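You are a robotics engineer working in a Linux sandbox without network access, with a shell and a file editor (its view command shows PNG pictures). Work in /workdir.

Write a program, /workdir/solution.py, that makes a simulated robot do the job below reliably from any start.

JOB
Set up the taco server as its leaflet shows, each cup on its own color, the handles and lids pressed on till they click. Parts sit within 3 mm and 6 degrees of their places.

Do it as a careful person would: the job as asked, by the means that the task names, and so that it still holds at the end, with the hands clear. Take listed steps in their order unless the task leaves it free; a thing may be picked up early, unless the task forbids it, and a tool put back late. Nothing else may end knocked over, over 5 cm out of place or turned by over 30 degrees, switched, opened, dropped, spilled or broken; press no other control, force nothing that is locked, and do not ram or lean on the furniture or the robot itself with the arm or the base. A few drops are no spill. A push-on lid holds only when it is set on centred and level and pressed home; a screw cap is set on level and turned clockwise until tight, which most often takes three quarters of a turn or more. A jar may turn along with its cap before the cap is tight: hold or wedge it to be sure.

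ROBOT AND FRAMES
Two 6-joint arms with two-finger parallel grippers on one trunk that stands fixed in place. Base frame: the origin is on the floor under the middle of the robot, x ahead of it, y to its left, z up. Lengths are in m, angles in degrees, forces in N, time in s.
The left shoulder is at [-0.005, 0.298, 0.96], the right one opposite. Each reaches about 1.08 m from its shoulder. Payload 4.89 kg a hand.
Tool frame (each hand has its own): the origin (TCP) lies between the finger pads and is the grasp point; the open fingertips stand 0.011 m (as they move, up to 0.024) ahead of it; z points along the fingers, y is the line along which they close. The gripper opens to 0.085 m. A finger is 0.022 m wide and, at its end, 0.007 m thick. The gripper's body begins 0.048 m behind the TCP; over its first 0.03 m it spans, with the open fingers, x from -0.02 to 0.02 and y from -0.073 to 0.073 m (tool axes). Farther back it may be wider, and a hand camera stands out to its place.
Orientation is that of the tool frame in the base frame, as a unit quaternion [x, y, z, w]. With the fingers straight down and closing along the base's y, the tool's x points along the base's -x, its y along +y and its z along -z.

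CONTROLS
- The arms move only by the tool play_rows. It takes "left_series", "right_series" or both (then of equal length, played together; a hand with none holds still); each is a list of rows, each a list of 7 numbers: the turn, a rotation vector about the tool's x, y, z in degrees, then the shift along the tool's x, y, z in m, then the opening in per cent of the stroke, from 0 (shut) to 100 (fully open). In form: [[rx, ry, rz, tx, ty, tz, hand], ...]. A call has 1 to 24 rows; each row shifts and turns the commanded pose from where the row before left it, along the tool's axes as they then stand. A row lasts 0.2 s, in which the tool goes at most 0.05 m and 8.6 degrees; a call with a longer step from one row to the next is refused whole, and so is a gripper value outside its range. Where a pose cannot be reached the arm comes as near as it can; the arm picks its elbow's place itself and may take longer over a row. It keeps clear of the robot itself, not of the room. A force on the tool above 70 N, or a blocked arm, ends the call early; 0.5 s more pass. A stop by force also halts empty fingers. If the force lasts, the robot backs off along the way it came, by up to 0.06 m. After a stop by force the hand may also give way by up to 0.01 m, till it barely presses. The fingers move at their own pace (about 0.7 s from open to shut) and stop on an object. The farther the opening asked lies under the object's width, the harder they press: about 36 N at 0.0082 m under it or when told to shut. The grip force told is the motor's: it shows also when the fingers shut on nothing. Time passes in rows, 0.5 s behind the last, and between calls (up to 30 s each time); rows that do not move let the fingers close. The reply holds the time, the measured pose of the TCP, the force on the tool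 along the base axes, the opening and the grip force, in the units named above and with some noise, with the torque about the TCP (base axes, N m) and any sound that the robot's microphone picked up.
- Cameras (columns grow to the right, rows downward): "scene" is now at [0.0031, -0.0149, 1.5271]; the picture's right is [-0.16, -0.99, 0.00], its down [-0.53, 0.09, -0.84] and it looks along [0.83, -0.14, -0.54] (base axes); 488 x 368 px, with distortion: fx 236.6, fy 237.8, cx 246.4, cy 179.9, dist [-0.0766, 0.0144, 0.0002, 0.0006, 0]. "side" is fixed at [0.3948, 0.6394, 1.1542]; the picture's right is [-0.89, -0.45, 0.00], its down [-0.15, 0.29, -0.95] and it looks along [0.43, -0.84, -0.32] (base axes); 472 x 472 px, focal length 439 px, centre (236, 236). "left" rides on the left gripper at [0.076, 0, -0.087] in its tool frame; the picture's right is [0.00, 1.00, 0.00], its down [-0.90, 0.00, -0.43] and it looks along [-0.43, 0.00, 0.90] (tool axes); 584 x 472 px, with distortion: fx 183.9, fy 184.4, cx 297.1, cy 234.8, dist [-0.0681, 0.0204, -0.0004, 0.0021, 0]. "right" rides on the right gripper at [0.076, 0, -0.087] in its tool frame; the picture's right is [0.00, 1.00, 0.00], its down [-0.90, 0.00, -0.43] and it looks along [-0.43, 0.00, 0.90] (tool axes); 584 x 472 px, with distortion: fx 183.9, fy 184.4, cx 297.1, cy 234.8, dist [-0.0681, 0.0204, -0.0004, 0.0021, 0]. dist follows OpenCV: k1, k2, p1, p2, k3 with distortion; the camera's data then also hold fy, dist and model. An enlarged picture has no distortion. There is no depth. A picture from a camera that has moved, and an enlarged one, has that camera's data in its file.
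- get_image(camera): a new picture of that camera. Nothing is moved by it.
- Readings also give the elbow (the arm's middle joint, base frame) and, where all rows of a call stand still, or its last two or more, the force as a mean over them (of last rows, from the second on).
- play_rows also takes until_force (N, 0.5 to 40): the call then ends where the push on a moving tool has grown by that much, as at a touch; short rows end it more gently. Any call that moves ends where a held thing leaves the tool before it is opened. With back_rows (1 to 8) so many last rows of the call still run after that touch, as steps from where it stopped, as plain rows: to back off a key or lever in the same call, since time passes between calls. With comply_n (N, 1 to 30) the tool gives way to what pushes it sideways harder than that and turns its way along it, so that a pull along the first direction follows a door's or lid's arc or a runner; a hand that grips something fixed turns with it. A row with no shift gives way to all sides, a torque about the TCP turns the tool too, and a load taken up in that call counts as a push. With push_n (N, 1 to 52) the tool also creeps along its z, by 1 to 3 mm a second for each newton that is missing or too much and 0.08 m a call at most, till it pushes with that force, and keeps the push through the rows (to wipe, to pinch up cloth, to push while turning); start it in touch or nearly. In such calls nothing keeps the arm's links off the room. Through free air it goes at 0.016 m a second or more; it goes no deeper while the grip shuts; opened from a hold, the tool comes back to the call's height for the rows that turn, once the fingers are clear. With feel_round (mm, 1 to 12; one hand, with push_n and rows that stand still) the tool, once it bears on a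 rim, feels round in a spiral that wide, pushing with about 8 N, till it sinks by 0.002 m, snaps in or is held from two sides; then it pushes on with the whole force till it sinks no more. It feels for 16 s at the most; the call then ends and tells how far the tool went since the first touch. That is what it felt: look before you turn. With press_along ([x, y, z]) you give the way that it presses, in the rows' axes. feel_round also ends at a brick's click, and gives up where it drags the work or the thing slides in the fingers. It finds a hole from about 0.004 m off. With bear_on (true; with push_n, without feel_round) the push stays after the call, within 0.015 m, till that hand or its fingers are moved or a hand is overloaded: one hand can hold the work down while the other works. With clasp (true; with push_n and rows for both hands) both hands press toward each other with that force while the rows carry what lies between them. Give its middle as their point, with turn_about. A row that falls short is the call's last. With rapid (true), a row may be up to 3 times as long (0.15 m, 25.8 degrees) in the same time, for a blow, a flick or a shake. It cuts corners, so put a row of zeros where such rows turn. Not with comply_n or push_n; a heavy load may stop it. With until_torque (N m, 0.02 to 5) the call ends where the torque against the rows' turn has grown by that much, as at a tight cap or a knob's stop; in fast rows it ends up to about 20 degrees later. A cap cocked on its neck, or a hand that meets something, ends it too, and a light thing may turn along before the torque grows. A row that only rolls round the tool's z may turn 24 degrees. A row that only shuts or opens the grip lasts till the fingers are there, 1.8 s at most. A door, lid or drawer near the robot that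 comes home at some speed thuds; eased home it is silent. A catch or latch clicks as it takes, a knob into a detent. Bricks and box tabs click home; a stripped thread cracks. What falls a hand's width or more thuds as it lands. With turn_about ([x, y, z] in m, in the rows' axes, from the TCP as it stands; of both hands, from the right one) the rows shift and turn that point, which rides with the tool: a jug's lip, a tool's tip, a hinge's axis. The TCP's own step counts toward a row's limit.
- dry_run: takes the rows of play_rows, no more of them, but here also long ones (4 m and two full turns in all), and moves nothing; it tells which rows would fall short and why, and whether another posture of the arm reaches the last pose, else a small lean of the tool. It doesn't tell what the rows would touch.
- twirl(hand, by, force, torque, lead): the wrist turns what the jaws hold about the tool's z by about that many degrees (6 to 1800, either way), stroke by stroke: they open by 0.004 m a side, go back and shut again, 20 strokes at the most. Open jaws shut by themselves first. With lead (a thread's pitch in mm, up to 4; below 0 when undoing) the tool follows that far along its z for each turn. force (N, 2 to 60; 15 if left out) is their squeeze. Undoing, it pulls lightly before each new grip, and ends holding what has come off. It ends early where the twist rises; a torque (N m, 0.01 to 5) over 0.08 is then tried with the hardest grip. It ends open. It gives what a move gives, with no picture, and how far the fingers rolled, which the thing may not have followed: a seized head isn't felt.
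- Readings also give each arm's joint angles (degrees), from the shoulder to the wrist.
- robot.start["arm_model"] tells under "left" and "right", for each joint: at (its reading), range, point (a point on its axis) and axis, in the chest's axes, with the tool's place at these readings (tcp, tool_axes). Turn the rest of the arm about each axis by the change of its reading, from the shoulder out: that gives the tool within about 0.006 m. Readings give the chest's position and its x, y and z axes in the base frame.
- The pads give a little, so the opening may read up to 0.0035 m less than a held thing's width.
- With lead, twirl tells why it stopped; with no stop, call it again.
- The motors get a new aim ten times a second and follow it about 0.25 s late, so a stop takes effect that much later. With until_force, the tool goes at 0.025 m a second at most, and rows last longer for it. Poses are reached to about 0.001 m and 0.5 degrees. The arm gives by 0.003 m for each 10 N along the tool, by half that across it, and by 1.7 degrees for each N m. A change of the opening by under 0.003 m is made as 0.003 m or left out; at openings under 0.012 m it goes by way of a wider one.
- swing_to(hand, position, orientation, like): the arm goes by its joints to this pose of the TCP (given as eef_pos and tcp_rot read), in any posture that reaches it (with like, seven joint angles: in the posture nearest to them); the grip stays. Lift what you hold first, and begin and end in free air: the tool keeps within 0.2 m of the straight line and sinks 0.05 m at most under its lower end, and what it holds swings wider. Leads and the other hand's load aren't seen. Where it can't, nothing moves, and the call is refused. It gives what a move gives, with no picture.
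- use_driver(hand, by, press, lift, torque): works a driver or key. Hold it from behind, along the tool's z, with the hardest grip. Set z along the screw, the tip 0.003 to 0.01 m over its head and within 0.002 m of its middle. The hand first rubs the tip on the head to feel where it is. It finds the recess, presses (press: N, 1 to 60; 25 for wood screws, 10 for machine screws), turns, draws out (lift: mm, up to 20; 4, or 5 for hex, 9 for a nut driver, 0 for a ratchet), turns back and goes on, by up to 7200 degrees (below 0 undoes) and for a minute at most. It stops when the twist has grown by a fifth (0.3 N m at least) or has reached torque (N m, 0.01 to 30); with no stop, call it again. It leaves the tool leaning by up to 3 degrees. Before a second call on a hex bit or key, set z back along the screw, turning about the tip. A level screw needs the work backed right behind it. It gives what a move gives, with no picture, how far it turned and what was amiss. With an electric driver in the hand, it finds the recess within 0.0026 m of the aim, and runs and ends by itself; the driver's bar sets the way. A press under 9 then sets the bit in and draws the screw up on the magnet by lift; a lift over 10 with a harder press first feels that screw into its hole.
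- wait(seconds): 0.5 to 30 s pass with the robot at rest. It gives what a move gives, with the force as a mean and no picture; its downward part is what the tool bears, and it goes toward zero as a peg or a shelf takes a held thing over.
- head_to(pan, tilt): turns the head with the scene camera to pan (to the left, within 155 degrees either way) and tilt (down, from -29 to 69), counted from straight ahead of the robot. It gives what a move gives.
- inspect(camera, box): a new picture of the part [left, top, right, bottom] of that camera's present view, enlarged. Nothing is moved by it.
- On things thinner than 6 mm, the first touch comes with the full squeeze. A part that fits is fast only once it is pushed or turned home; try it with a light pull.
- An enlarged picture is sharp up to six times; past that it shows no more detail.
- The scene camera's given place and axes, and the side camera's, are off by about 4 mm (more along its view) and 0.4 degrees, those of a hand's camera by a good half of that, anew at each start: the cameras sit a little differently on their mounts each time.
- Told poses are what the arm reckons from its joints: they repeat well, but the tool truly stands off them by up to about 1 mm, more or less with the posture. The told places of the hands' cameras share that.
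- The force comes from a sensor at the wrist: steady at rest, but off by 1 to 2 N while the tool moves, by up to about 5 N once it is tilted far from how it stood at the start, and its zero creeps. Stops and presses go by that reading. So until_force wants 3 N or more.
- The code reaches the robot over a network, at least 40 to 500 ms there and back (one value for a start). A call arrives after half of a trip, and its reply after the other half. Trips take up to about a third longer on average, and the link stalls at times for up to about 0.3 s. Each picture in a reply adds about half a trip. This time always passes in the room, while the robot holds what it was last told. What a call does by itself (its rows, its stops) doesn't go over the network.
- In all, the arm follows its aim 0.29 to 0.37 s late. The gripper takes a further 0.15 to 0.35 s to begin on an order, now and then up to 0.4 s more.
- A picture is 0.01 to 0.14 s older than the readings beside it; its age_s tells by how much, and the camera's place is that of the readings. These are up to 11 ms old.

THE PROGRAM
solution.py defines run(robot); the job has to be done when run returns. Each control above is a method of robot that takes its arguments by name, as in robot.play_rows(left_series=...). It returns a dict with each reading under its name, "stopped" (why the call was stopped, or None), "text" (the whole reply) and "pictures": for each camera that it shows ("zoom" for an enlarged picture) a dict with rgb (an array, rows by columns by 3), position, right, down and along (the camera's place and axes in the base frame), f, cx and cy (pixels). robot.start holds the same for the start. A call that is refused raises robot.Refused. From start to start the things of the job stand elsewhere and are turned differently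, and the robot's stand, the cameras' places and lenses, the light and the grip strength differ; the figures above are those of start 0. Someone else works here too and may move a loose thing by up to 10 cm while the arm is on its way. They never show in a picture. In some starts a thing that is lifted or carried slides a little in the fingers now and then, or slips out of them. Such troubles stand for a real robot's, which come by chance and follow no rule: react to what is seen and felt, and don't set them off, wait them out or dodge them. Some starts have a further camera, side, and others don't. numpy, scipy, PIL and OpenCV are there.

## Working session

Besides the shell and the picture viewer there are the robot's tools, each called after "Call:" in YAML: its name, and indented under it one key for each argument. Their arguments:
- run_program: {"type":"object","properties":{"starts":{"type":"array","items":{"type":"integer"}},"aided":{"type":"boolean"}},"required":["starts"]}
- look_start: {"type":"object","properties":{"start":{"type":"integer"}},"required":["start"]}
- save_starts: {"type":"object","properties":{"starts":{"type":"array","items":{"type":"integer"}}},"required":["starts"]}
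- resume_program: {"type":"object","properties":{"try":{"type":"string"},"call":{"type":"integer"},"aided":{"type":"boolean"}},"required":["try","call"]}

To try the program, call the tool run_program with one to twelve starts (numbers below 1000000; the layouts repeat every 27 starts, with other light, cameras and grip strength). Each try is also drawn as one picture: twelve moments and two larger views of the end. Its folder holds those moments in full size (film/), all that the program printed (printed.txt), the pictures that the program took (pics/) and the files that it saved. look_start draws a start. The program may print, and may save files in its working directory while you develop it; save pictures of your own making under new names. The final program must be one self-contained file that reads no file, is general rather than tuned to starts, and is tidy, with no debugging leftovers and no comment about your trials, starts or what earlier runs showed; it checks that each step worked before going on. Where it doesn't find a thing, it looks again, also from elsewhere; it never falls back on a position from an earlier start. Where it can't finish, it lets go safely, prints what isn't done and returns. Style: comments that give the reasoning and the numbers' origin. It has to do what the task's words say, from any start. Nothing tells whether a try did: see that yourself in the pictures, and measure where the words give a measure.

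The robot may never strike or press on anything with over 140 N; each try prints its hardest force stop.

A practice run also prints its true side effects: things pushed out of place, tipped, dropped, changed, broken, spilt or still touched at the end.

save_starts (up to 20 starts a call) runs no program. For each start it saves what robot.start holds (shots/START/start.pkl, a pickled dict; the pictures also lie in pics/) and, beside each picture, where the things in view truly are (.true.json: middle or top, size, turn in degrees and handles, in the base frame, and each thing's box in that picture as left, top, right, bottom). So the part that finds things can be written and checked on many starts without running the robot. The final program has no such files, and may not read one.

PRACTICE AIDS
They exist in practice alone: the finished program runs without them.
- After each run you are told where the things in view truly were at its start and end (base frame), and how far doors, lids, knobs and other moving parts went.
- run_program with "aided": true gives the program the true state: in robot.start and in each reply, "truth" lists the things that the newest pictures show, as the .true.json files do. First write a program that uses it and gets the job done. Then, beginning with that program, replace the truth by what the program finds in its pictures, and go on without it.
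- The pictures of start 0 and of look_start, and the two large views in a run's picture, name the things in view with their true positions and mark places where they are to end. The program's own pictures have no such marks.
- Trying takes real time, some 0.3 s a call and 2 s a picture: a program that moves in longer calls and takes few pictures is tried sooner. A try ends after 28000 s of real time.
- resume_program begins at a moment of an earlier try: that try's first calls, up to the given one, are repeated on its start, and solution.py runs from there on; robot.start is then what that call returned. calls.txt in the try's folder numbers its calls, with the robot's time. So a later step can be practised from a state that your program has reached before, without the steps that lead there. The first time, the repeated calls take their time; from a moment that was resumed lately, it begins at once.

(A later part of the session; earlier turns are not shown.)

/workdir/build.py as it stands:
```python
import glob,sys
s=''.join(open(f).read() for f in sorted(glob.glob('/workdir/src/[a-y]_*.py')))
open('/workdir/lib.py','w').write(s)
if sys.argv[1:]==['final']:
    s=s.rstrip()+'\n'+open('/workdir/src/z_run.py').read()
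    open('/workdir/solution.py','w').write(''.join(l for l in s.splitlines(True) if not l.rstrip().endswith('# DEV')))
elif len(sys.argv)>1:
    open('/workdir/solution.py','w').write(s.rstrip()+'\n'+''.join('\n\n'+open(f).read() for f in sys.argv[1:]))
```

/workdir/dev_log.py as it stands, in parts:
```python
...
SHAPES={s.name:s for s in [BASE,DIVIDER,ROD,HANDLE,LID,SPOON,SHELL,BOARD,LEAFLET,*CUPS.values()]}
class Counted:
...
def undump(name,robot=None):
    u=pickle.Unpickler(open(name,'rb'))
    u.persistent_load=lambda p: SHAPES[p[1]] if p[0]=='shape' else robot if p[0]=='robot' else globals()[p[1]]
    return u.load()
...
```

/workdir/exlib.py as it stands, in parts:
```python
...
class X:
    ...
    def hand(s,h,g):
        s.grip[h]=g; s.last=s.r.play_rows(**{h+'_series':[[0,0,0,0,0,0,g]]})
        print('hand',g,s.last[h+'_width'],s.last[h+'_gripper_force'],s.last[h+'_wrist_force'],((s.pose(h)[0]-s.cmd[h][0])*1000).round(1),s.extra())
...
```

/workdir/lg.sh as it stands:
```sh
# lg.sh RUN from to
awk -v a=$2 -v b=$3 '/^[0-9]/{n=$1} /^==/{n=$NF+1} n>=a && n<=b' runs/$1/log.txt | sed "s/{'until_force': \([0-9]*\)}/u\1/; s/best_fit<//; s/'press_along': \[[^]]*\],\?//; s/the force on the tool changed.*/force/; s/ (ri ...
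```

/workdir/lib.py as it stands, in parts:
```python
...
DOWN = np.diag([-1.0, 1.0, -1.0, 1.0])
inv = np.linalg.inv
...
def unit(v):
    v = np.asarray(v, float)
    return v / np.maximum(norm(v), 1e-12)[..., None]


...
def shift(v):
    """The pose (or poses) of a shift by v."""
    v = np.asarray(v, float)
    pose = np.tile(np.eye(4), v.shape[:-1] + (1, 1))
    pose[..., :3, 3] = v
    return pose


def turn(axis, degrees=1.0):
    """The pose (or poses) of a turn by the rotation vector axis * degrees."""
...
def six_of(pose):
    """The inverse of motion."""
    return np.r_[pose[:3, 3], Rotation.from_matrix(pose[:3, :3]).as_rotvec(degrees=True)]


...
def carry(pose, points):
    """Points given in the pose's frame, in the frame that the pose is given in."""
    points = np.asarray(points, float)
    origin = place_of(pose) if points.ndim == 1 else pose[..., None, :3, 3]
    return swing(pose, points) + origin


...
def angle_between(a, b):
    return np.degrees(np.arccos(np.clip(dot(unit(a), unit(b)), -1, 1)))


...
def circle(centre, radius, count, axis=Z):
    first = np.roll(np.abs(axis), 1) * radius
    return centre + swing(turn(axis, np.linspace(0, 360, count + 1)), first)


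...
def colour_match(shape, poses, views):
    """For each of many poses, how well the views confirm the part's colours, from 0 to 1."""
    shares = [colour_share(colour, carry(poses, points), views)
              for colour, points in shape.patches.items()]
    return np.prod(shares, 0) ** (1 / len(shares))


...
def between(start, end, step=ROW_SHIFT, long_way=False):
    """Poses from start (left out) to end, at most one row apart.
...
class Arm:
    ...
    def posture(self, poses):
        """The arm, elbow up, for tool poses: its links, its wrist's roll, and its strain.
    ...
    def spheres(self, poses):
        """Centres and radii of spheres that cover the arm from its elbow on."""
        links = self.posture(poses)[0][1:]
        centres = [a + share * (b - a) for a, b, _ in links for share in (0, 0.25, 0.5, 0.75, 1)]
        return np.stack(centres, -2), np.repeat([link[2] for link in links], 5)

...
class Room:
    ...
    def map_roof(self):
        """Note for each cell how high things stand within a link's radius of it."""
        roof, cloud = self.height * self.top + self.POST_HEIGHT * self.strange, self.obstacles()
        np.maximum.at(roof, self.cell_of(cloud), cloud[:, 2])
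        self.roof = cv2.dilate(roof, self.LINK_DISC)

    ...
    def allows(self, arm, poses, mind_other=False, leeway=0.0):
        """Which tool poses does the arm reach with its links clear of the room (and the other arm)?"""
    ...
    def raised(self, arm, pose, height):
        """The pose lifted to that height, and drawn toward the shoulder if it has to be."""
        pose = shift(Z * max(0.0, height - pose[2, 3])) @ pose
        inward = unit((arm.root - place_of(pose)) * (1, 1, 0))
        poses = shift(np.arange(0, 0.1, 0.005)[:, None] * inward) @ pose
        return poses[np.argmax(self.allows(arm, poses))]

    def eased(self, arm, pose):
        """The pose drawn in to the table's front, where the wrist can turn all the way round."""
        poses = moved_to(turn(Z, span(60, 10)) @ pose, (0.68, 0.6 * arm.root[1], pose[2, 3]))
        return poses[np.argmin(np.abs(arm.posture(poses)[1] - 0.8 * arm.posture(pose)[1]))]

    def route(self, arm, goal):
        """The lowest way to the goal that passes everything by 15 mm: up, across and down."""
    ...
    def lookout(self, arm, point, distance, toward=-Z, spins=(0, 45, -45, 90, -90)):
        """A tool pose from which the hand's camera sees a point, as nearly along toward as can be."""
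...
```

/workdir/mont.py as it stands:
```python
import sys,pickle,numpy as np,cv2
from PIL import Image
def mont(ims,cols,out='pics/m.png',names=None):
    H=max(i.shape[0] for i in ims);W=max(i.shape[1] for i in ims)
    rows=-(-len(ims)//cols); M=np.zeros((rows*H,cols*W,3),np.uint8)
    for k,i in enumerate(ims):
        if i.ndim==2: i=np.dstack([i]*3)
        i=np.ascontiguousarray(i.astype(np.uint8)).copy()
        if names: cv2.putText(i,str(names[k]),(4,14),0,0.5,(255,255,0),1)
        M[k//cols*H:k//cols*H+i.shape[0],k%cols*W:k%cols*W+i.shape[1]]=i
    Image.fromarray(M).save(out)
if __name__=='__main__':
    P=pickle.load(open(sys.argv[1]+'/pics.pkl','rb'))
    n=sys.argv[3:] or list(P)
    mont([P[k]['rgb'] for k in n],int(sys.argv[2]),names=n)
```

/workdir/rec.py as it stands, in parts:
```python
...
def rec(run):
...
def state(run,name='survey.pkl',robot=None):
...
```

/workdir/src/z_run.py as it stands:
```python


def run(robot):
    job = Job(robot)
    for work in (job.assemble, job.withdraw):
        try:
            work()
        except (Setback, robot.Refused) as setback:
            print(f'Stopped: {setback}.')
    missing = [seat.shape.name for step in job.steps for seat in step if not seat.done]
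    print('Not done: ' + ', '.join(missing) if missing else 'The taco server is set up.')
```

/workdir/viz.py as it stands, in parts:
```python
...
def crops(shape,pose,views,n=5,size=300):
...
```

Call:
run_program:
  starts: [65,59,14,15,16]
  aided: true

```text
start 65: the program ran to its end; ended at 3146 s after 1238 calls; force stops 0; side effects: none; picture: runs/026_start65/film.png
truly, at the start (base frame, m): taco server base middle [0.763, -0.368, 0.75], turned -86.0 degrees; rack divider middle [0.723, -0.042, 0.77], turned -104.0 degrees; rack divider middle [0.715, -0.077, 0.77], turned -104.0 degrees; rack divider middle [0.706, -0.112, 0.77], turned -104.0 degrees; rack divider middle [0.697, -0.147, 0.77], turned -104.0 degrees; taco shell middle [0.973, 0.008, 0.767], turned -175.0 degrees; taco shell middle [0.881, -0.096, 0.775], turned -82.0 degrees; taco shell middle [0.889, -0.149, 0.775], turned -82.0 degrees; tie rod middle [0.908, -0.39, 0.766], turned -180.0 degrees; guacamole cup middle [0.787, -0.593, 0.759], turned -88.0 degrees; dip spoon middle [0.948, -0.45, 0.79], turned -90.0 degrees; salsa cup middle [0.96, -0.593, 0.759], turned -7.0 degrees; dip spoon middle [0.948, -0.485, 0.79], turned -90.0 degrees; sour cream cup middle [1.068, -0.669, 0.759], turned 134.0 degrees; dip spoon middle [0.948, -0.52, 0.79], turned -90.0 degrees; carrying handle middle [0.976, -0.232, 0.747], turned 30.0 degrees
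truly, at the end (base frame, m): taco server base middle [0.763, -0.368, 0.75], turned -86.0 degrees; rack divider middle [0.764, -0.387, 0.776], turned -86.0 degrees; rack divider middle [0.761, -0.344, 0.776], turned -86.0 degrees; rack divider middle [0.758, -0.3, 0.776], turned -86.0 degrees; rack divider middle [0.755, -0.256, 0.776], turned -86.0 degrees; taco shell middle [0.973, 0.008, 0.767], turned -175.0 degrees; taco shell middle [0.881, -0.096, 0.775], turned -82.0 degrees; taco shell middle [0.889, -0.149, 0.775], turned -82.0 degrees; tie rod middle [0.829, -0.321, 0.785], turned -176.0 degrees; guacamole cup middle [0.833, -0.439, 0.77], turned -102.0 degrees; dip spoon middle [0.948, -0.45, 0.79], turned -90.0 degrees; salsa cup middle [0.768, -0.442, 0.77], turned 38.0 degrees; dip spoon middle [0.948, -0.485, 0.79], turned -90.0 degrees; sour cream cup middle [0.705, -0.448, 0.77], turned 136.0 degrees; dip spoon middle [0.948, -0.52, 0.79], turned -90.0 degrees; carrying handle middle [0.773, -0.515, 0.774], turned 94.0 degrees
71 DROP divider. | 108 DROP divider. | 244 DROP white cup. | 279 DROP red cup. | 326 DROP green cup. | 377 DROP lid. | 434 fallen lid is not in sight. | 492 DROP lid. | 628 lid does not go into its place. | 699 lid does not go into its place. | 767 lid does not go into its place. | 838 lid does not go into its place. | 909 lid does not go into its place. | 980 lid does not go into its place. | 1049 lid does not go into its place. | 1118 lid does not go into its place. | 1186 lid does not go into its place. | 1237 Stopped: a step cannot be finished | 1238 ['lid'] |

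start 59: the program ran to its end; ended at 802 s after 387 calls; force stops 0; side effects: none; picture: runs/026_start59/film.png
truly, at the start (base frame, m): taco server base middle [0.737, -0.327, 0.75], turned -99.0 degrees; rack divider middle [0.691, 0.017, 0.77], turned -86.0 degrees; rack divider middle [0.693, -0.019, 0.77], turned -86.0 degrees; rack divider middle [0.696, -0.055, 0.77], turned -86.0 degrees; rack divider middle [0.698, -0.091, 0.77], turned -86.0 degrees; taco shell middle [0.924, 0.036, 0.775], turned -91.0 degrees; taco shell middle [0.923, -0.018, 0.775], turned -91.0 degrees; taco shell middle [0.922, -0.072, 0.775], turned -91.0 degrees; tie rod middle [0.894, -0.342, 0.766], turned -179.0 degrees; guacamole cup middle [0.932, -0.577, 0.759], turned -94.0 degrees; dip spoon middle [0.936, -0.401, 0.79], turned -89.0 degrees; salsa cup middle [0.655, -0.576, 0.759], turned 145.0 degrees; dip spoon middle [0.937, -0.436, 0.79], turned -89.0 degrees; sour cream cup middle [0.755, -0.582, 0.759], turned -57.0 degrees; dip spoon middle [0.937, -0.471, 0.79], turned -89.0 degrees; carrying handle middle [0.932, -0.226, 0.771], turned 1.0 degrees
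truly, at the end (base frame, m): taco server base middle [0.737, -0.327, 0.75], turned -99.0 degrees; rack divider middle [0.734, -0.347, 0.776], turned -99.0 degrees; rack divider middle [0.741, -0.303, 0.776], turned -100.0 degrees; rack divider middle [0.748, -0.26, 0.776], turned -99.0 degrees; rack divider middle [0.755, -0.217, 0.776], turned -99.0 degrees; taco shell middle [0.924, 0.036, 0.775], turned -91.0 degrees; taco shell middle [0.923, -0.018, 0.775], turned -91.0 degrees; taco shell middle [0.922, -0.072, 0.775], turned -91.0 degrees; tie rod middle [0.812, -0.297, 0.785], turned -10.0 degrees; guacamole cup middle [0.932, -0.577, 0.759], turned -94.0 degrees; dip spoon middle [0.935, -0.401, 0.79], turned -89.0 degrees; salsa cup middle [0.646, -0.584, 0.759], turned 150.0 degrees; dip spoon middle [0.936, -0.436, 0.79], turned -89.0 degrees; sour cream cup middle [0.64, -0.736, 0.765], turned 86.0 degrees; dip spoon middle [0.937, -0.471, 0.79], turned -89.0 degrees; carrying handle middle [0.761, -0.181, 0.774], turned 81.0 degrees
86 held thing left tool. | 196 DROP handle. | 280 DROP handle. | 322 DROP white cup. | 353 jaws missed white cup. | 385 right arm finds no clear way. | 385 right arm finds no clear way. | 385 right arm finds no clear way. | 385 right arm finds no clear way. | 385 right arm finds no clear way. | 385 right arm finds no clear way. | 385 right arm finds no clear way. | 385 right arm finds no clear way. | 385 right arm finds no clear way. | 385 right arm finds no clear way. | 385 right arm finds no clear way. | 385 right arm finds no clear way. | 385 right arm finds no clear way. | 385 right arm finds no clear way. | 385 right arm finds no clear way. | 385 right arm finds no clear way. | 385 right arm finds no clear way. | 385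 right arm finds no clear way. | 385 right arm finds no clear way. | 385 right arm finds no clear way. | 385 right arm finds no clear way. | 385 right arm finds no clear way. | 385 right arm finds no clear way. | 385 right arm finds no clear way. | 385 right arm finds no clear way. | 385 right arm finds no clear way. | 385 right arm finds no clear way. | 385 right arm finds no clear way. | 385 Stopped: a step cannot be finished | 387 ['white cup'] |

start 14: the program ran to its end; ended at 1054 s after 493 calls; force stops 0; side effects: none; picture: runs/026_start14/film.png
truly, at the start (base frame, m): taco server base middle [0.77, -0.323, 0.75], turned -88.0 degrees; rack divider middle [0.72, -0.006, 0.77], turned -90.0 degrees; rack divider middle [0.72, -0.042, 0.77], turned -90.0 degrees; rack divider middle [0.72, -0.078, 0.77], turned -90.0 degrees; rack divider middle [0.72, -0.114, 0.77], turned -90.0 degrees; taco shell middle [0.716, 0.063, 0.767], turned -89.0 degrees; taco shell middle [0.902, -0.063, 0.775], turned -86.0 degrees; taco shell middle [0.934, -0.115, 0.775], turned -83.0 degrees; tie rod middle [0.908, -0.34, 0.766], turned -180.0 degrees; guacamole cup middle [0.685, -0.543, 0.759], turned -141.0 degrees; dip spoon middle [0.948, -0.4, 0.79], turned -90.0 degrees; salsa cup middle [0.793, -0.73, 0.759], turned 127.0 degrees; dip spoon middle [0.948, -0.435, 0.79], turned -90.0 degrees; sour cream cup middle [0.665, -0.646, 0.759], turned 142.0 degrees; dip spoon middle [0.948, -0.47, 0.79], turned -90.0 degrees; carrying handle middle [0.993, -0.299, 0.765], turned 7.0 degrees
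truly, at the end (base frame, m): taco server base middle [0.767, -0.322, 0.75], turned -87.0 degrees; rack divider middle [0.59, -0.443, 0.743], turned -24.0 degrees; rack divider middle [0.766, -0.298, 0.776], turned -87.0 degrees; rack divider middle [0.764, -0.254, 0.776], turned -87.0 degrees; rack divider middle [0.762, -0.21, 0.776], turned -87.0 degrees; taco shell middle [0.716, 0.063, 0.767], turned -89.0 degrees; taco shell middle [0.902, -0.063, 0.775], turned -86.0 degrees; taco shell middle [0.934, -0.115, 0.775], turned -83.0 degrees; tie rod middle [0.908, -0.34, 0.766], turned -180.0 degrees; guacamole cup middle [0.685, -0.543, 0.759], turned -141.0 degrees; dip spoon middle [0.948, -0.4, 0.79], turned -90.0 degrees; salsa cup middle [0.793, -0.73, 0.759], turned 127.0 degrees; dip spoon middle [0.948, -0.435, 0.79], turned -90.0 degrees; sour cream cup middle [0.665, -0.646, 0.759], turned 142.0 degrees; dip spoon middle [0.948, -0.47, 0.79], turned -90.0 degrees; carrying handle middle [0.993, -0.299, 0.765], turned 7.0 degrees
53 DROP divider. | 106 None. | 129 None. | 152 None. | 175 None. | 198 None. | 221 None. | 244 None. | 267 None. | 290 None. | 313 None. | 336 None. | 359 None. | 382 None. | 405 None. | 428 None. | 428 right arm finds no clear way. | 492 Stopped: a step cannot be finished | 493 ['divider'] |

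start 15: the program ran to its end; ended at 2417 s after 981 calls; force stops 0; side effects: none; picture: runs/026_start15/film.png
truly, at the start (base frame, m): taco server base middle [0.721, -0.341, 0.75], turned -86.0 degrees; rack divider middle [0.713, 0.035, 0.77], turned -86.0 degrees; rack divider middle [0.715, -0.001, 0.77], turned -86.0 degrees; rack divider middle [0.717, -0.037, 0.77], turned -86.0 degrees; rack divider middle [0.72, -0.073, 0.77], turned -86.0 degrees; taco shell middle [0.888, 0.012, 0.775], turned -92.0 degrees; taco shell middle [0.927, 0.073, 0.767], turned 87.0 degrees; taco shell middle [0.884, -0.095, 0.775], turned -92.0 degrees; tie rod middle [0.908, -0.34, 0.766], turned -180.0 degrees; guacamole cup middle [0.637, -0.572, 0.759], turned 115.0 degrees; dip spoon middle [0.948, -0.4, 0.79], turned -90.0 degrees; salsa cup middle [0.957, -0.549, 0.759], turned 61.0 degrees; dip spoon middle [0.948, -0.435, 0.79], turned -90.0 degrees; sour cream cup middle [0.748, -0.696, 0.759], turned 73.0 degrees; dip spoon middle [0.948, -0.47, 0.79], turned -90.0 degrees; carrying handle middle [0.948, -0.225, 0.771], turned 0.0 degrees
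truly, at the end (base frame, m): taco server base middle [0.721, -0.341, 0.75], turned -86.0 degrees; rack divider middle [0.59, -0.46, 0.743], turned -23.0 degrees; rack divider middle [0.715, -0.001, 0.77], turned -86.0 degrees; rack divider middle [0.717, -0.037, 0.77], turned -86.0 degrees; rack divider middle [0.72, -0.073, 0.77], turned -86.0 degrees; taco shell middle [0.888, 0.012, 0.775], turned -92.0 degrees; taco shell middle [0.927, 0.073, 0.767], turned 87.0 degrees; taco shell middle [0.884, -0.095, 0.775], turned -92.0 degrees; tie rod middle [0.908, -0.34, 0.766], turned -180.0 degrees; guacamole cup middle [0.637, -0.572, 0.759], turned 115.0 degrees; dip spoon middle [0.948, -0.4, 0.79], turned -90.0 degrees; salsa cup middle [0.957, -0.549, 0.759], turned 61.0 degrees; dip spoon middle [0.948, -0.435, 0.79], turned -90.0 degrees; sour cream cup middle [0.748, -0.696, 0.759], turned 73.0 degrees; dip spoon middle [0.948, -0.47, 0.79], turned -90.0 degrees; carrying handle middle [0.948, -0.225, 0.771], turned 0.0 degrees
53 DROP divider. | 79 divider needs another grip. | 129 None. | 152 None. | 175 None. | 198 None. | 221 None. | 244 None. | 267 None. | 290 None. | 313 None. | 336 None. | 359 None. | 382 None. | 405 None. | 428 None. | 451 None. | 474 None. | 497 None. | 520 None. | 543 None. | 566 None. | 589 None. | 612 None. | 635 None. | 658 None. | 681 None. | 704 None. | 727 None. | 750 None. | 773 None. | 796 None. | 819 None. | 842 None. | 865 None. | 888 None. | 911 None. | 934 None. | 957 None. | 980 None. | 980 Stopped: a step cannot be finished | 981 Stopped: None | 981 ['divider'] |

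start 16: the program ran to its end; ended at 1246 s after 571 calls; force stops 0; side effects: none; picture: runs/026_start16/film.png
truly, at the start (base frame, m): taco server base middle [0.721, -0.338, 0.75], turned -87.0 degrees; rack divider middle [0.693, -0.023, 0.77], turned -85.0 degrees; rack divider middle [0.696, -0.059, 0.77], turned -85.0 degrees; rack divider middle [0.699, -0.095, 0.77], turned -85.0 degrees; rack divider middle [0.702, -0.131, 0.77], turned -85.0 degrees; taco shell middle [0.879, 0.044, 0.775], turned -78.0 degrees; taco shell middle [0.89, -0.009, 0.775], turned -78.0 degrees; taco shell middle [0.689, 0.069, 0.767], turned -103.0 degrees; tie rod middle [0.908, -0.34, 0.766], turned -180.0 degrees; guacamole cup middle [0.943, -0.683, 0.759], turned -87.0 degrees; dip spoon middle [0.948, -0.4, 0.79], turned -90.0 degrees; salsa cup middle [0.846, -0.568, 0.759], turned -178.0 degrees; dip spoon middle [0.948, -0.435, 0.79], turned -90.0 degrees; sour cream cup middle [0.686, -0.564, 0.759], turned -10.0 degrees; dip spoon middle [0.948, -0.47, 0.79], turned -90.0 degrees; carrying handle middle [0.948, -0.225, 0.771], turned 0.0 degrees
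truly, at the end (base frame, m): taco server base middle [0.721, -0.338, 0.75], turned -87.0 degrees; rack divider middle [0.722, -0.358, 0.776], turned -87.0 degrees; rack divider middle [0.72, -0.314, 0.776], turned -87.0 degrees; rack divider middle [0.589, -0.557, 0.743], turned -22.0 degrees; rack divider middle [0.702, -0.131, 0.77], turned -85.0 degrees; taco shell middle [0.879, 0.044, 0.775], turned -78.0 degrees; taco shell middle [0.89, -0.009, 0.775], turned -78.0 degrees; taco shell middle [0.689, 0.069, 0.767], turned -103.0 degrees; tie rod middle [0.908, -0.34, 0.766], turned -180.0 degrees; guacamole cup middle [0.943, -0.683, 0.759], turned -87.0 degrees; dip spoon middle [0.948, -0.4, 0.79], turned -90.0 degrees; salsa cup middle [0.846, -0.568, 0.759], turned -178.0 degrees; dip spoon middle [0.948, -0.435, 0.79], turned -90.0 degrees; sour cream cup middle [0.686, -0.564, 0.759], turned -10.0 degrees; dip spoon middle [0.948, -0.47, 0.79], turned -90.0 degrees; carrying handle middle [0.948, -0.225, 0.771], turned 0.0 degrees
88 DROP divider. | 142 None. | 165 None. | 189 None. | 213 None. | 237 None. | 261 None. | 285 None. | 308 None. | 332 None. | 356 None. | 380 None. | 404 None. | 427 None. | 450 None. | 474 None. | 498 None. | 522 None. | 546 None. | 570 None. | 570 Stopped: a step cannot be finished | 571 Stopped: None | 571 ['divider'] |
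```

```bash
cd /workdir; bash lg.sh 026_start14 53 130 150 | grep -v " fit "; grep -n "^10[3-7]" runs/026_start14/calls.txt | cut -c1-400
```

```text
53 r 3 16.5 [.7692, -.3435, .8703] F [.3, .4, .1] w .0141 .1 
!! Trying again: DROP divider.
54 r 4 16.5 [.7692, -.3435, .8702] F [.0, .4, .1] w .0141 .0 
55 r 1 21.1 [.7692, -.3435, .8702] F [.2, .8, .2] w .0181 .1 
56 r 6 21.1 [.769, -.3434, .9206] F [.2, .1, .0] w .0181 .1 
57 r 10 21.1 [.8002, -.4154, .9109] F [-1.0, -.6, 1.2] w .0181 .0 
59 r 14 21.1 [.8596, -.4219, .881] F [-.5, .0, .0] w .0181 .0 
61 r 12 21.1 [.8289, -.353, .919] F [1.9, .7, -.6] w .0181 .1 
63 r 18 21.1 [.8003, -.2745, .9128] F [2.4, .6, .8] w .0181 .1 
65 r 8 21.1 [.7454, -.345, .9287] F [.3, -.1, 1.2] w .0181 .0 
68 r 13 21.1 [.8463, -.3677, .8663] F [-.7, .0, .8] w .0181 .1 
70 r 10 21.1 [.847, -.2708, .8687] F [1.9, .8, -.4] w .0181 .1 
72 r 10 21.1 [.7537, -.3199, .9051] F [.4, .0, .9] w .0181 .1 
75 r 8 21.1 [.8206, -.3254, .9411] F [.2, .6, .5] w .0181 .1 
== divider 77
 misfit divider [-25.6 -7. -13.8] 89.9
>> divider tilt 90 at [ .762 -.318 .762] edge(r w52 t0>0 c152) 9s
78 r 10 79.7 [.7617, -.3181, .8326] F [.9, .5, .8] w .068 .0 
80 r 4 75.0 [.7616, -.3181, .8327] F [1.0, .3, 1.1] w .064 .0 
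81 r 4 75.0 u10 [.7623, -.3181, .7825] F [.4, .1, 1.1] w .064 .1 
82 r 1 49.2 [.7622, -.3181, .7825] F [.3, .0, 1.1] w .0517 28.1 
83 r 5 49.2 [.7624, -.3182, .8073] F [.6, .1, -.5] w .0517 28.3 
84 r 18 49.2 [.5897, -.4437, .7871] F [.4, .3, .6] w .0517 28.3 
85 r 10 49.2 u6 [.5902, -.4438, .7625] F [.1, .6, 1.5] w .0517 28.0 
86 r 1 75.0 [.5902, -.4439, .7625] F [.0, .1, .5] w .0636 .1 
87 r 6 75.0 [.5896, -.4439, .8118] F [.4, .4, .0] w .0636 .0 
88 r 18 75.0 [.6215, -.5151, .911] F [-1.3, -.1, .6] w .0636 .0 
90 r 10 75.0 [.6988, -.4849, .884] F [-.5, -.2, .1] w .0636 .1 
92 r 8 75.0 [.6996, -.4052, .8864] F [1.8, .7, -.2] w .0636 .0 
94 r 8 75.0 [.6208, -.3749, .9131] F [2.7, .8, .5] w .0636 .0 
96 r 8 75.0 [.5669, -.4455, .9284] F [.9, .5, 1.5] w .0636 .0 
99 r 14 75.0 [.675, -.4937, .8466] F [-.8, -.5, .4] w .0636 .0 
101 r 10 75.0 [.6753, -.3962, .849] F [2.5, .8, .0] w .0636 .2 
103 r 10 75.0 [.5822, -.4451, .8851] F [.7, .2, 1.4] w .0636 .0 
>> divider tilt 89 at [ .59 -.443 .742] seat(r w6 t89>7 c73) 0s
106 r 24 25.8 [.5228, -.4375, .8858] F [.0, -.3, 1.6] w .0224 .0 
!! Trying again: the right arm did not get there: None.
107 r 15 25.8 [.6219, -.5153, .9112] F [-1.6, -.5, 1.0] w .0224 .1 
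109 r 10 25.8 [.6993, -.4846, .884] F [-.1, -.4, .0] w .0224 .1 
111 r 8 25.8 [.6996, -.4049, .8856] F [2.3, .6, -1.0] w .0224 .0 
113 r 8 25.8 [.6211, -.3747, .9119] F [2.9, 1.0, .0] w .0224 .1 
115 r 8 25.8 [.566, -.4448, .9285] F [.7, .4, 1.4] w .0224 .1 
118 r 14 25.8 [.6751, -.4927, .8465] F [-.6, -.6, .2] w .0224 .0 
120 r 10 25.8 [.6753, -.3959, .8481] F [2.5, .8, -.8] w .0224 .2 
122 r 10 25.8 [.5828, -.4453, .886] F [.7, .3, 1.2] w .0224 .0 
125 r 12 25.8 [.8209, -.3248, .9408] F [.4, .5, -.2] w .0224 .0 
== divider 127
 misfit divider [ 93.5 -183. -33.7] 12.7
>> divider tilt 89 at [ .59 -.444 .742] seat(r w6 t89>15 c77) 0s
128 r 24 25.8 [.5409, -.4151, .9427] F [1.8, .0, 1.3] w .0224 .1 
129 r 4 25.8 [.5411, -.4152, .9392] F [1.3, .4, 1.6] w .0224 .1 
!! Trying again: the right arm did not get there: None.
130 r 19 25.8 [.6215, -.5155, .9108] F [-1.0, -.7, .9] w .0224 .1 
103:103 248.3 s play_rows
104:104 248.4 s inspect
105:105 248.6 s inspect
106:106 253.2 s play_rows
107:107 257.0 s play_rows
```

View /workdir/runs/026_start14/film.png

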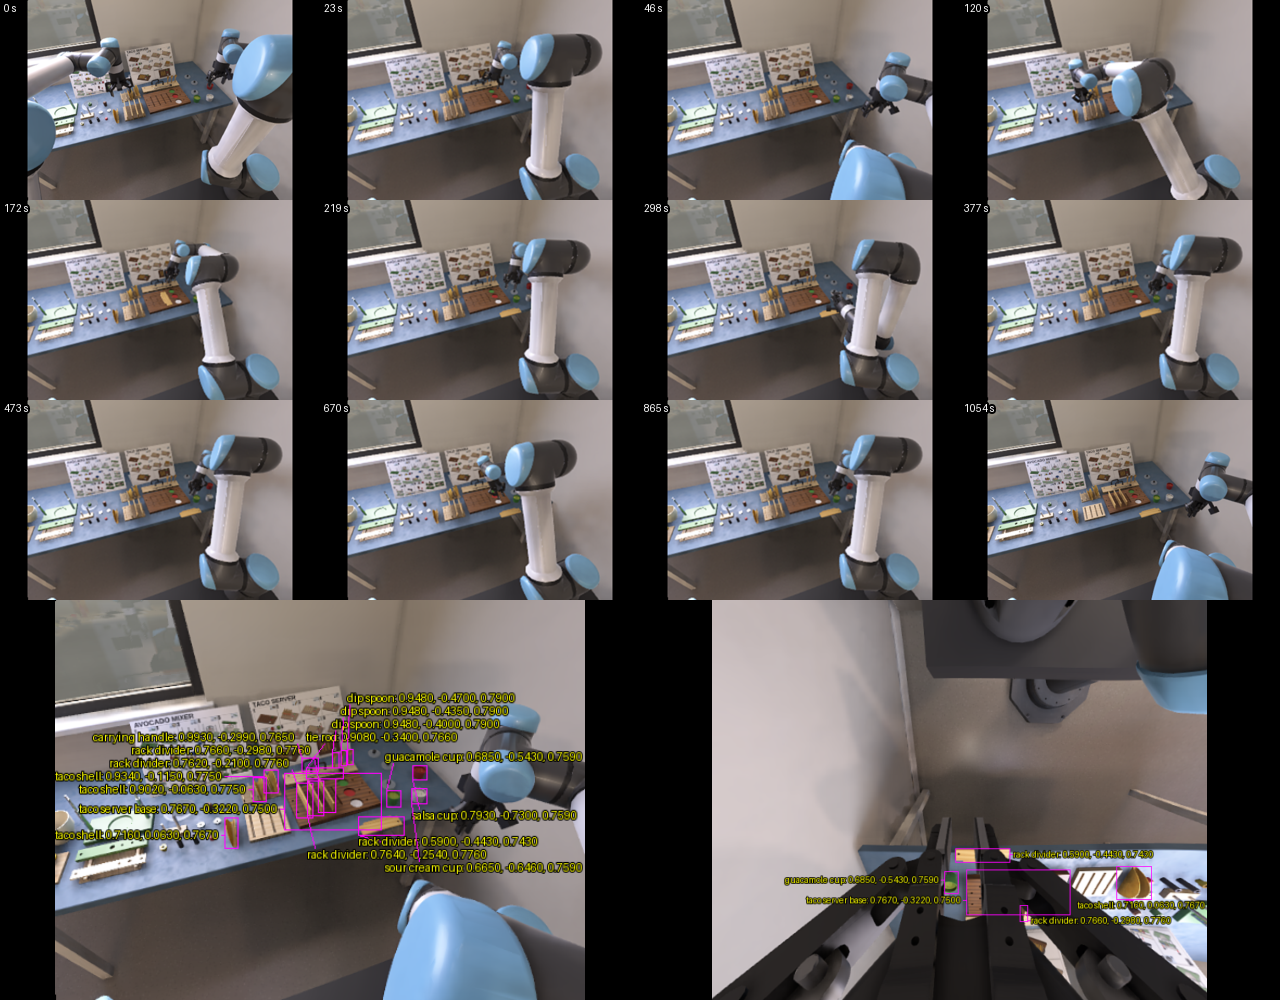

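```bash
cd /workdir && cat > dev_dry.py <<'EOF'
def run(robot):
    robot=Counted(robot); job=undump('/workdir/runs/026_start14/job105.pkl',robot); room=job.room; arm=job.rig.arms[0]
    print(job.rig.robot.start.get('arm_model',{}).get('right',{}).get('range'))
    def test(goal,name):
        try: path=[arm.aim,*room.route(arm,goal)]
        except Setback as e: return print(name,e)
        keep=[path[0]]+[p for i,p in enumerate(path) if i and (np.allclose(p,path[i-1]) or i%3==0)]
        rows=[six_of(inv(a)@b) for a,b in zip(keep,keep[1:])]
        r=robot.dry_run(right_series=[[*map(float,s[3:]),*map(float,s[:3]),25.] for s in rows])
        print(name,len(rows),r['text'][:420 if name==(-.44,0,0) else 150].replace('\n',' '))
    for y,yaw,pitch in ((-.44,0,0),(-.44,30,0),(-.44,-30,0),(-.1,0,0),(-.1,35,0),(-.7,0,0),(-.7,-35,0),(-.44,0,20)):
        test(shift((.53,y,.742))@turn(Z,yaw)@turn(Y,-90+pitch)@turn(Z,90)@DOWN,(y,yaw,pitch))
EOF
python3 build.py dev_log.py dev_dry.py; ls runs/026_start14/job10*; bash lg.sh 026_start59 322 390 150 | grep -v " fit " | awk 'NR<3 || NR>14' | head -42
```

```text
runs/026_start14/job105.pkl
runs/026_start14/job106.pkl
322 r 3 71.4 [.6923, -.455, .8649] F [.1, .7, .6] w .0609 .1 
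!! Trying again: DROP white cup.
 misfit divider [ 0. -0. -.1] .9
 misfit divider [ .1 -0. -.2] .5
 misfit divider [-.1 .5 -.2] .3
 misfit divider [ .3 .3 -.1] .2
 misfit tie rod [-.2 -0. -1. ] .2
== white cup 346
 misfit white cup [146.8 44.8 -11.4] 178.3
>> white cup tilt 178 at [ .682 -.544 .759] edge(r w47 t20>77 c149) 59s
347 r 15 73.4 [.7018, -.534, .821] F [1.2, .2, .3] w .0627 .2 
349 r 4 64.0 [.702, -.5332, .8208] F [.9, .0, .5] w .0547 .0 
350 r 4 64.0 u10 [.6863, -.5415, .7736] F [1.2, .1, .7] w .0547 .0 
351 r 1 49.4 [.6864, -.5413, .7736] F [1.3, .8, .9] w .0517 29.2 
352 r 1 68.7 [.6864, -.5413, .7736] F [1.1, .4, 1.0] w .058 .0 
353 r 6 68.7 [.7023, -.5338, .8202] F [.7, .8, .3] w .058 .1 
!! Trying again: the jaws missed the white cup.
354 r 13 68.7 [.6977, -.5795, .9265] F [-1.0, 1.5, 1.9] w .058 .1 
356 r 15 68.7 [.7903, -.5835, .8843] F [.6, .7, 1.9] w .058 .0 
358 r 8 68.7 [.7911, -.5044, .8858] F [1.3, -.3, .6] w .058 .1 
360 r 8 68.7 [.7133, -.4738, .9119] F [.9, .1, .0] w .058 .0 
362 r 8 68.7 [.6583, -.545, .9288] F [-1.0, .9, .6] w .058 .1 
365 r 15 68.7 [.7528, -.5559, .8833] F [-.2, 1.3, 1.7] w .058 .1 
367 r 15 68.7 [.7671, -.4967, .8644] F [1.3, .3, .5] w .058 .1 
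369 r 10 68.7 [.6734, -.545, .902] F [-.1, 1.4, 1.1] w .058 .0 
372 r 11 68.7 [.7889, -.3283, .9417] F [.4, .5, .8] w .058 .2 
 misfit divider [ 0. -0. -.1] 1.0
 misfit divider [ .2 -0. -.2] .5
 misfit divider [-0. .5 -.2] .3
 misfit divider [ .3 .2 -.2] .2
 misfit tie rod [-.3 -.1 -.9] .3
== white cup 374
 misfit white cup [146.8 44.7 -11. ] 178.3
>> white cup tilt 178 at [ .681 -.543 .759] table(r w42 t40>68 c202) 43s
375 r 15 68.4 [.741, -.5466, .818] F [1.6, .8, .9] w .058 .0 
377 r 4 63.7 [.741, -.5466, .8181] F [1.7, .5, 1.2] w .0541 .2 
378 r 4 63.7 u10 [.7096, -.5453, .779] F [1.9, .6, 1.7] w .0541 .2 
379 r 1 44.4 [.7096, -.5453, .7792] F [1.3, .8, 1.8] w .0452 24.5 
380 r 5 44.4 [.7096, -.5453, .8042] F [1.6, .4, -.3] w .0452 25.4 
381 r 24 44.4 [.6803, -.2521, .8865] F [.9, 1.4, 1.7] w .0452 25.1 
382 r 23 44.4 [.6615, -.7203, .8072] F [3.4, 1.2, .0] w .0452 25.2 
383 r 10 44.4 u6 [.6619, -.7195, .7829] F [3.3, .0, 3.6] w .0452 24.1 
```

Call:
resume_program:
  try: "026_start14"
  call: 105

```text
start 14: the program ran to its end; ended at 251 s after 5 calls; force stops 0; side effects: none; picture: runs/027_start14/film.png
truly, at the start (base frame, m): taco server base middle [0.77, -0.323, 0.75], turned -88.0 degrees; rack divider middle [0.72, -0.006, 0.77], turned -90.0 degrees; rack divider middle [0.72, -0.042, 0.77], turned -90.0 degrees; rack divider middle [0.72, -0.078, 0.77], turned -90.0 degrees; rack divider middle [0.72, -0.114, 0.77], turned -90.0 degrees; taco shell middle [0.716, 0.063, 0.767], turned -89.0 degrees; taco shell middle [0.902, -0.063, 0.775], turned -86.0 degrees; taco shell middle [0.934, -0.115, 0.775], turned -83.0 degrees; tie rod middle [0.908, -0.34, 0.766], turned -180.0 degrees; guacamole cup middle [0.685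, -0.543, 0.759], turned -141.0 degrees; dip spoon middle [0.948, -0.4, 0.79], turned -90.0 degrees; salsa cup middle [0.793, -0.73, 0.759], turned 127.0 degrees; dip spoon middle [0.948, -0.435, 0.79], turned -90.0 degrees; sour cream cup middle [0.665, -0.646, 0.759], turned 142.0 degrees; dip spoon middle [0.948, -0.47, 0.79], turned -90.0 degrees; carrying handle middle [0.993, -0.299, 0.765], turned 7.0 degrees
truly, at the end (base frame, m): taco server base middle [0.77, -0.323, 0.75], turned -88.0 degrees; rack divider middle [0.59, -0.443, 0.743], turned -24.0 degrees; rack divider middle [0.72, -0.042, 0.77], turned -90.0 degrees; rack divider middle [0.72, -0.078, 0.77], turned -90.0 degrees; rack divider middle [0.72, -0.114, 0.77], turned -90.0 degrees; taco shell middle [0.716, 0.063, 0.767], turned -89.0 degrees; taco shell middle [0.902, -0.063, 0.775], turned -86.0 degrees; taco shell middle [0.934, -0.115, 0.775], turned -83.0 degrees; tie rod middle [0.908, -0.34, 0.766], turned -180.0 degrees; guacamole cup middle [0.685, -0.543, 0.759], turned -141.0 degrees; dip spoon middle [0.948, -0.4, 0.79], turned -90.0 degrees; salsa cup middle [0.793, -0.73, 0.759], turned 127.0 degrees; dip spoon middle [0.948, -0.435, 0.79], turned -90.0 degrees; sour cream cup middle [0.665, -0.646, 0.759], turned 142.0 degrees; dip spoon middle [0.948, -0.47, 0.79], turned -90.0 degrees; carrying handle middle [0.993, -0.299, 0.765], turned 7.0 degrees
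[[-170.0, 170.0], [-95.0, 112.0], [0.0, 0.0], [2.0, 164.0], [-66.0, 273.0], [-170.0, 170.0], [-175.0, 175.0]]
(-0.44, 0, 0) 11 right hand would fall short: row 7, 8, 9, 10, 11 (row 7: joint 4 at its end (1 is at the shoulder); short by 0.009 m and 16.0 degrees; no clear posture reaches the last pose from here; it does with the tool turned by [0.0, 0.0, -15.0] degrees about the base axes)
(-0.44, 30, 0) the right arm finds no clear way
(-0.44, -30, 0) 10 right hand would fall short: row 7, 8, 9, 10 (row 7: joint 4 at its end (1 is at the shoulder); short by 0.008 m and 11.0 degrees; another posture of 
(-0.1, 0, 0) 11 right hand would fall short: row 10, 11 (row 10: joint 4 at its end (1 is at the shoulder); short by 0.084 m and 1.0 degrees; another posture of the a
(-0.1, 35, 0) 12 right hand would fall short: row 8, 9, 10, 11, 12 (row 8: joint 4 at its end (1 is at the shoulder); short by 0.01 m and 4.0 degrees; another posture 
(-0.7, 0, 0) the right arm finds no clear way
(-0.7, -35, 0) the right arm finds no clear way
(-0.44, 0, 20) 10 right hand would fall short: row 9, 10 (row 9: the arm would meet the robot's body; short by 0.056 m and 0.0 degrees; another posture of the arm reach
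```

```bash
cd /workdir && cat > t46.py <<'EOF'
from rec import *
job=state('026_start59','job385.pkl'); room=job.room; arm=job.rig.arms[0]; room.map_roof()
print(arm.aim, room.walls, arm.posture(arm.aim)[1:], job.rig.readings['right_joint angles'])
c,r=arm.spheres(arm.aim); print([((c-p)@n-r).min() for p,n in room.walls])
for h in (0,.05,.1,.2): print(h,room.allows(arm,shift(h*Z)@arm.aim),room.allows(arm,shift(h*Z)@arm.aim,True,.005))
part=job.hand.part
goal=room.lookout(arm,part.middle,.25,unit(circle(-Z,.5,5)[1:])[0]); print(goal, arm.posture(goal)[1])
up,over=room.raised(arm,arm.aim,1.0),room.raised(arm,goal,1.0)
for a,b in ((up,over),(up,room.eased(arm,up)),(room.eased(arm,up),room.eased(arm,over)),(room.eased(arm,over),over)):
  for lw in (0,1):
    P=between(a,b,long_way=lw); print(lw,''.join(map(str,room.allows(arm,P,True,.005)*1)),arm.posture(P)[1].round()[::4])
EOF
python3 t46.py; bash lg.sh 026_start65 377 640 150 | grep -E "fit lid|!!|>>|==|to go|misfit lid" | grep -v "free_fit<find_any" | head -70
```

```text
[[ 0.6   0.09 -0.8   0.7 ]
 [-0.53 -0.7  -0.47 -0.7 ]
 [-0.6   0.7  -0.37  0.8 ]
 [ 0.    0.    0.    1.  ]] [(array([ 0.92, -0.82,  0.  ]), array([0., 1., 0.])), (array([ 1.28, -0.07,  0.  ]), array([-1.,  0.,  0.]))] (np.float64(-155.03056650935847), array(3.3)) [-20.0, 74.0, 0.0, 31.1, 47.4, 135.7, -155.0]
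[np.float64(0.07749388981428033), np.float64(0.3287679829576599)]
0 True True
0.05 True True
0.1 True True
0.2 False False
[[-0.99 -0.03  0.14  0.77]
 [ 0.03  0.9   0.43 -0.4 ]
 [-0.14  0.43 -0.89  0.9 ]
 [ 0.    0.    0.    1.  ]] -18.26969098642627
0 000000000001111111111 [-151. -137. -120.  -95.  -59.  -18.]
1 110111111111111111111111111 [-161.  158.  110.   80.   55.   27.   -4.]
0 000000000000 [-151. -139. -131.]
1 110000001111111111111111000011111111110 [-160.  161.   94.   64.   46.   26.  -23.  -84. -108. -120.]
0 11111111111111 [-120.  -97.  -63.  -26.]
1 0000001111110111111111111111111111 [-126. -135. -150. -179.  135.   94.   62.   28.   -8.]
0 11111 [-17. -18.]
1 11111111111111111111100111111111111111111111 [ -26.  -59.  -87. -113. -139. -169.  155.  118.   82.   47.   10.]
!! Trying again: DROP lid.
 fit lid free_fit<trace .13 [34, 21, 35, 27] [-.6 .9 0. 3.8 -1.1 0. ]
 fit lid free_fit<trace .77 [39, 36, 43, 43] [ 0. .1 .1 -.6 -.3 -0. ]
 fit lid free_fit<trace .78 [41, 35, 41, 42] [-.1 .1 0. -.2 .5 -.3]
!! Trying again: the fallen lid is not in sight.
 fit lid free_fit<find .71 [62, 62, 62, 46, 59] [-0. 0. .1 0. 0. -.3]
 fit lid free_fit<find .72 [61, 61, 58, 58] [ 0. -0. 0. -0. -.1 -2.8]
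 fit lid free_fit<find .23 [14, 17, 17, 23] [-1.2 -2.7 .7 -.6 -0. -1. ]
 fit lid free_fit<find .44 [20, 20, 21] [-1.4 .2 .8 .3 0. .5]
 fit lid free_fit<find .47 [17, 8, 17, 17, 7] [-1. 1.5 .6 .5 .1 .9]
 fit lid free_fit<find .47 [20, 20, 21] [-1.1 .3 .7 -1.1 -0. -1.7]
== lid 464
>> lid tilt 0 at [ .668 -.618 .751] seat(r w18 t0>0 c0) 1s
 fit lid look .83 [56] [-.4 0. -0. 0. -0. 0. ]
 fit lid look .83 [56] [-.4 0. -0. 0. -0. 0. ]
 fit lid sight .69 [41, 39] [ .1 -.1 0. 0. -0. -0. ]
 fit lid sight .70 [41, 39] [ .1 -.1 0. .2 -.1 0. ]
 to go 1.6
 fit lid is_home .78 [52, 55] [ .2 -0. -0. 0. -0. 0. ]
 fit lid is_home .78 [52, 55] [ .2 -0. -0. .2 -0. -0. ]
 misfit lid [.3 .3 1.6] .2
== lid 484
>> lid tilt 0 at [ .776 -.689 .751] seat(r w18 t0>0 c0) 1s
 fit lid look .81 [56] [-.3 -.4 0. 0. 0. -0. ]
 fit lid look .81 [56] [-.4 -.4 0. 0. 0. 0. ]
!! Trying again: DROP lid.
 fit lid free_fit<trace .82 [26, 20, 23, 19] [-0. -.2 -.3 -.1 -1.7 -0. ]
 fit lid free_fit<trace .83 [26, 18, 22, 17] [-.2 -.1 0. .6 -2. -0. ]
 fit lid free_fit<trace .80 [54, 58, 58, 61] [-.1 .4 .3 -0. -.4 -2. ]
== lid 555
 misfit lid [223.1 -10. -43. ] .2
>> lid tilt 0 at [ .774 -.666 .751] table(r w59 t0>0 c111) 9s
 fit lid look .86 [59] [-.1 -.1 0. 0. 0. 0. ]
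 fit lid look .86 [59] [-.1 -.1 -0. 0. 0. 0. ]
 fit lid free_fit<trace .81 [58, 58, 59, 60] [ .3 -.1 -.6 -.3 -.6 -.2]
>> lid tilt 0 at [ .86 -.6 .751] seat(r w18 t0>0 c0) 0s
 fit lid look .88 [59] [ .2 .1 0. -0. -0. -0. ]
 fit lid look .88 [58] [ .2 .2 0. -0. -0. -0. ]
 fit lid sight .59 [43, 41] [-.3 -.1 -.1 -0. -0. -0. ]
 fit lid sight .60 [44, 41] [-.4 .2 -.6 -.2 -0. -0. ]
 to go 18.0
 fit lid sight .51 [43, 39] [-0. .3 .3 -0. -0. -0. ]
 fit lid sight .55 [43, 38] [ .2 -.1 .3 -2.6 -.7 -0. ]
 to go 18.3
 fit lid sight .52 [42, 38] [-.1 .2 .3 0. 0. 0. ]
 fit lid sight .52 [42, 38] [-.1 .1 .5 .2 0. 0. ]
 to go 18.0
 fit lid sight .51 [42, 38] [ .1 -0. 0. 0. -0. -0. ]
 fit lid sight .53 [42, 38] [ .2 -.3 .5 .2 .1 0. ]
 to go 18.0
 fit lid sight .51 [42, 38] [-.1 .1 .1 .1 0. 0. ]
 fit lid sight .52 [42, 38] [-.3 .6 0. 1.5 .4 0. ]
 to go 18.4
 fit lid sight .54 [42, 40] [-.1 .3 .2 0. 0. -0. ]
 fit lid sight .53 [42, 39] [-.2 .9 -.3 .4 .1 0. ]
 to go 18.4
!! Trying again: the lid does not go into its place.
```

```bash
cd /workdir && cat > t47.py <<'EOF'
from rec import *
V,F=rec(sys.argv[1]); ims=[]; names=[]
for a in sys.argv[3:]:
    f=[f for f in F if f['n']<=int(a) and sys.argv[2] in f['by']][-1]
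    views=[V[n] for n,_ in f['views']]
    for v,(n,p) in zip(views,f['views']): v.pose=p
    sh=SHAPES[f['shape']]; print(f['n'],f['by'],sh.name,carry(f['pose'],sh.middle).round(3).tolist(),'tilt %.0f'%angle_between(f['pose'][:3,2],Z),'%.2f'%f['score'],colour_match(sh,f['pose'][None],views))
    ims+=crops(sh,f['pose'],views[:3],3,240); names+=[a]*3
mont(ims,6,out='pics/m.png',names=names)
EOF
python3 t47.py 026_start65 '<trace' 400 418 434 520
```

```text
398 free_fit<trace lid [0.806, -0.508, 0.765] tilt 71 0.13 [0.87]
416 free_fit<trace lid [0.776, -0.69, 0.751] tilt 1 0.77 [0.97]
434 free_fit<trace lid [0.668, -0.619, 0.751] tilt 0 0.78 [1.]
514 free_fit<trace lid [0.705, -0.448, 0.793] tilt 0 0.82 [1.]
```

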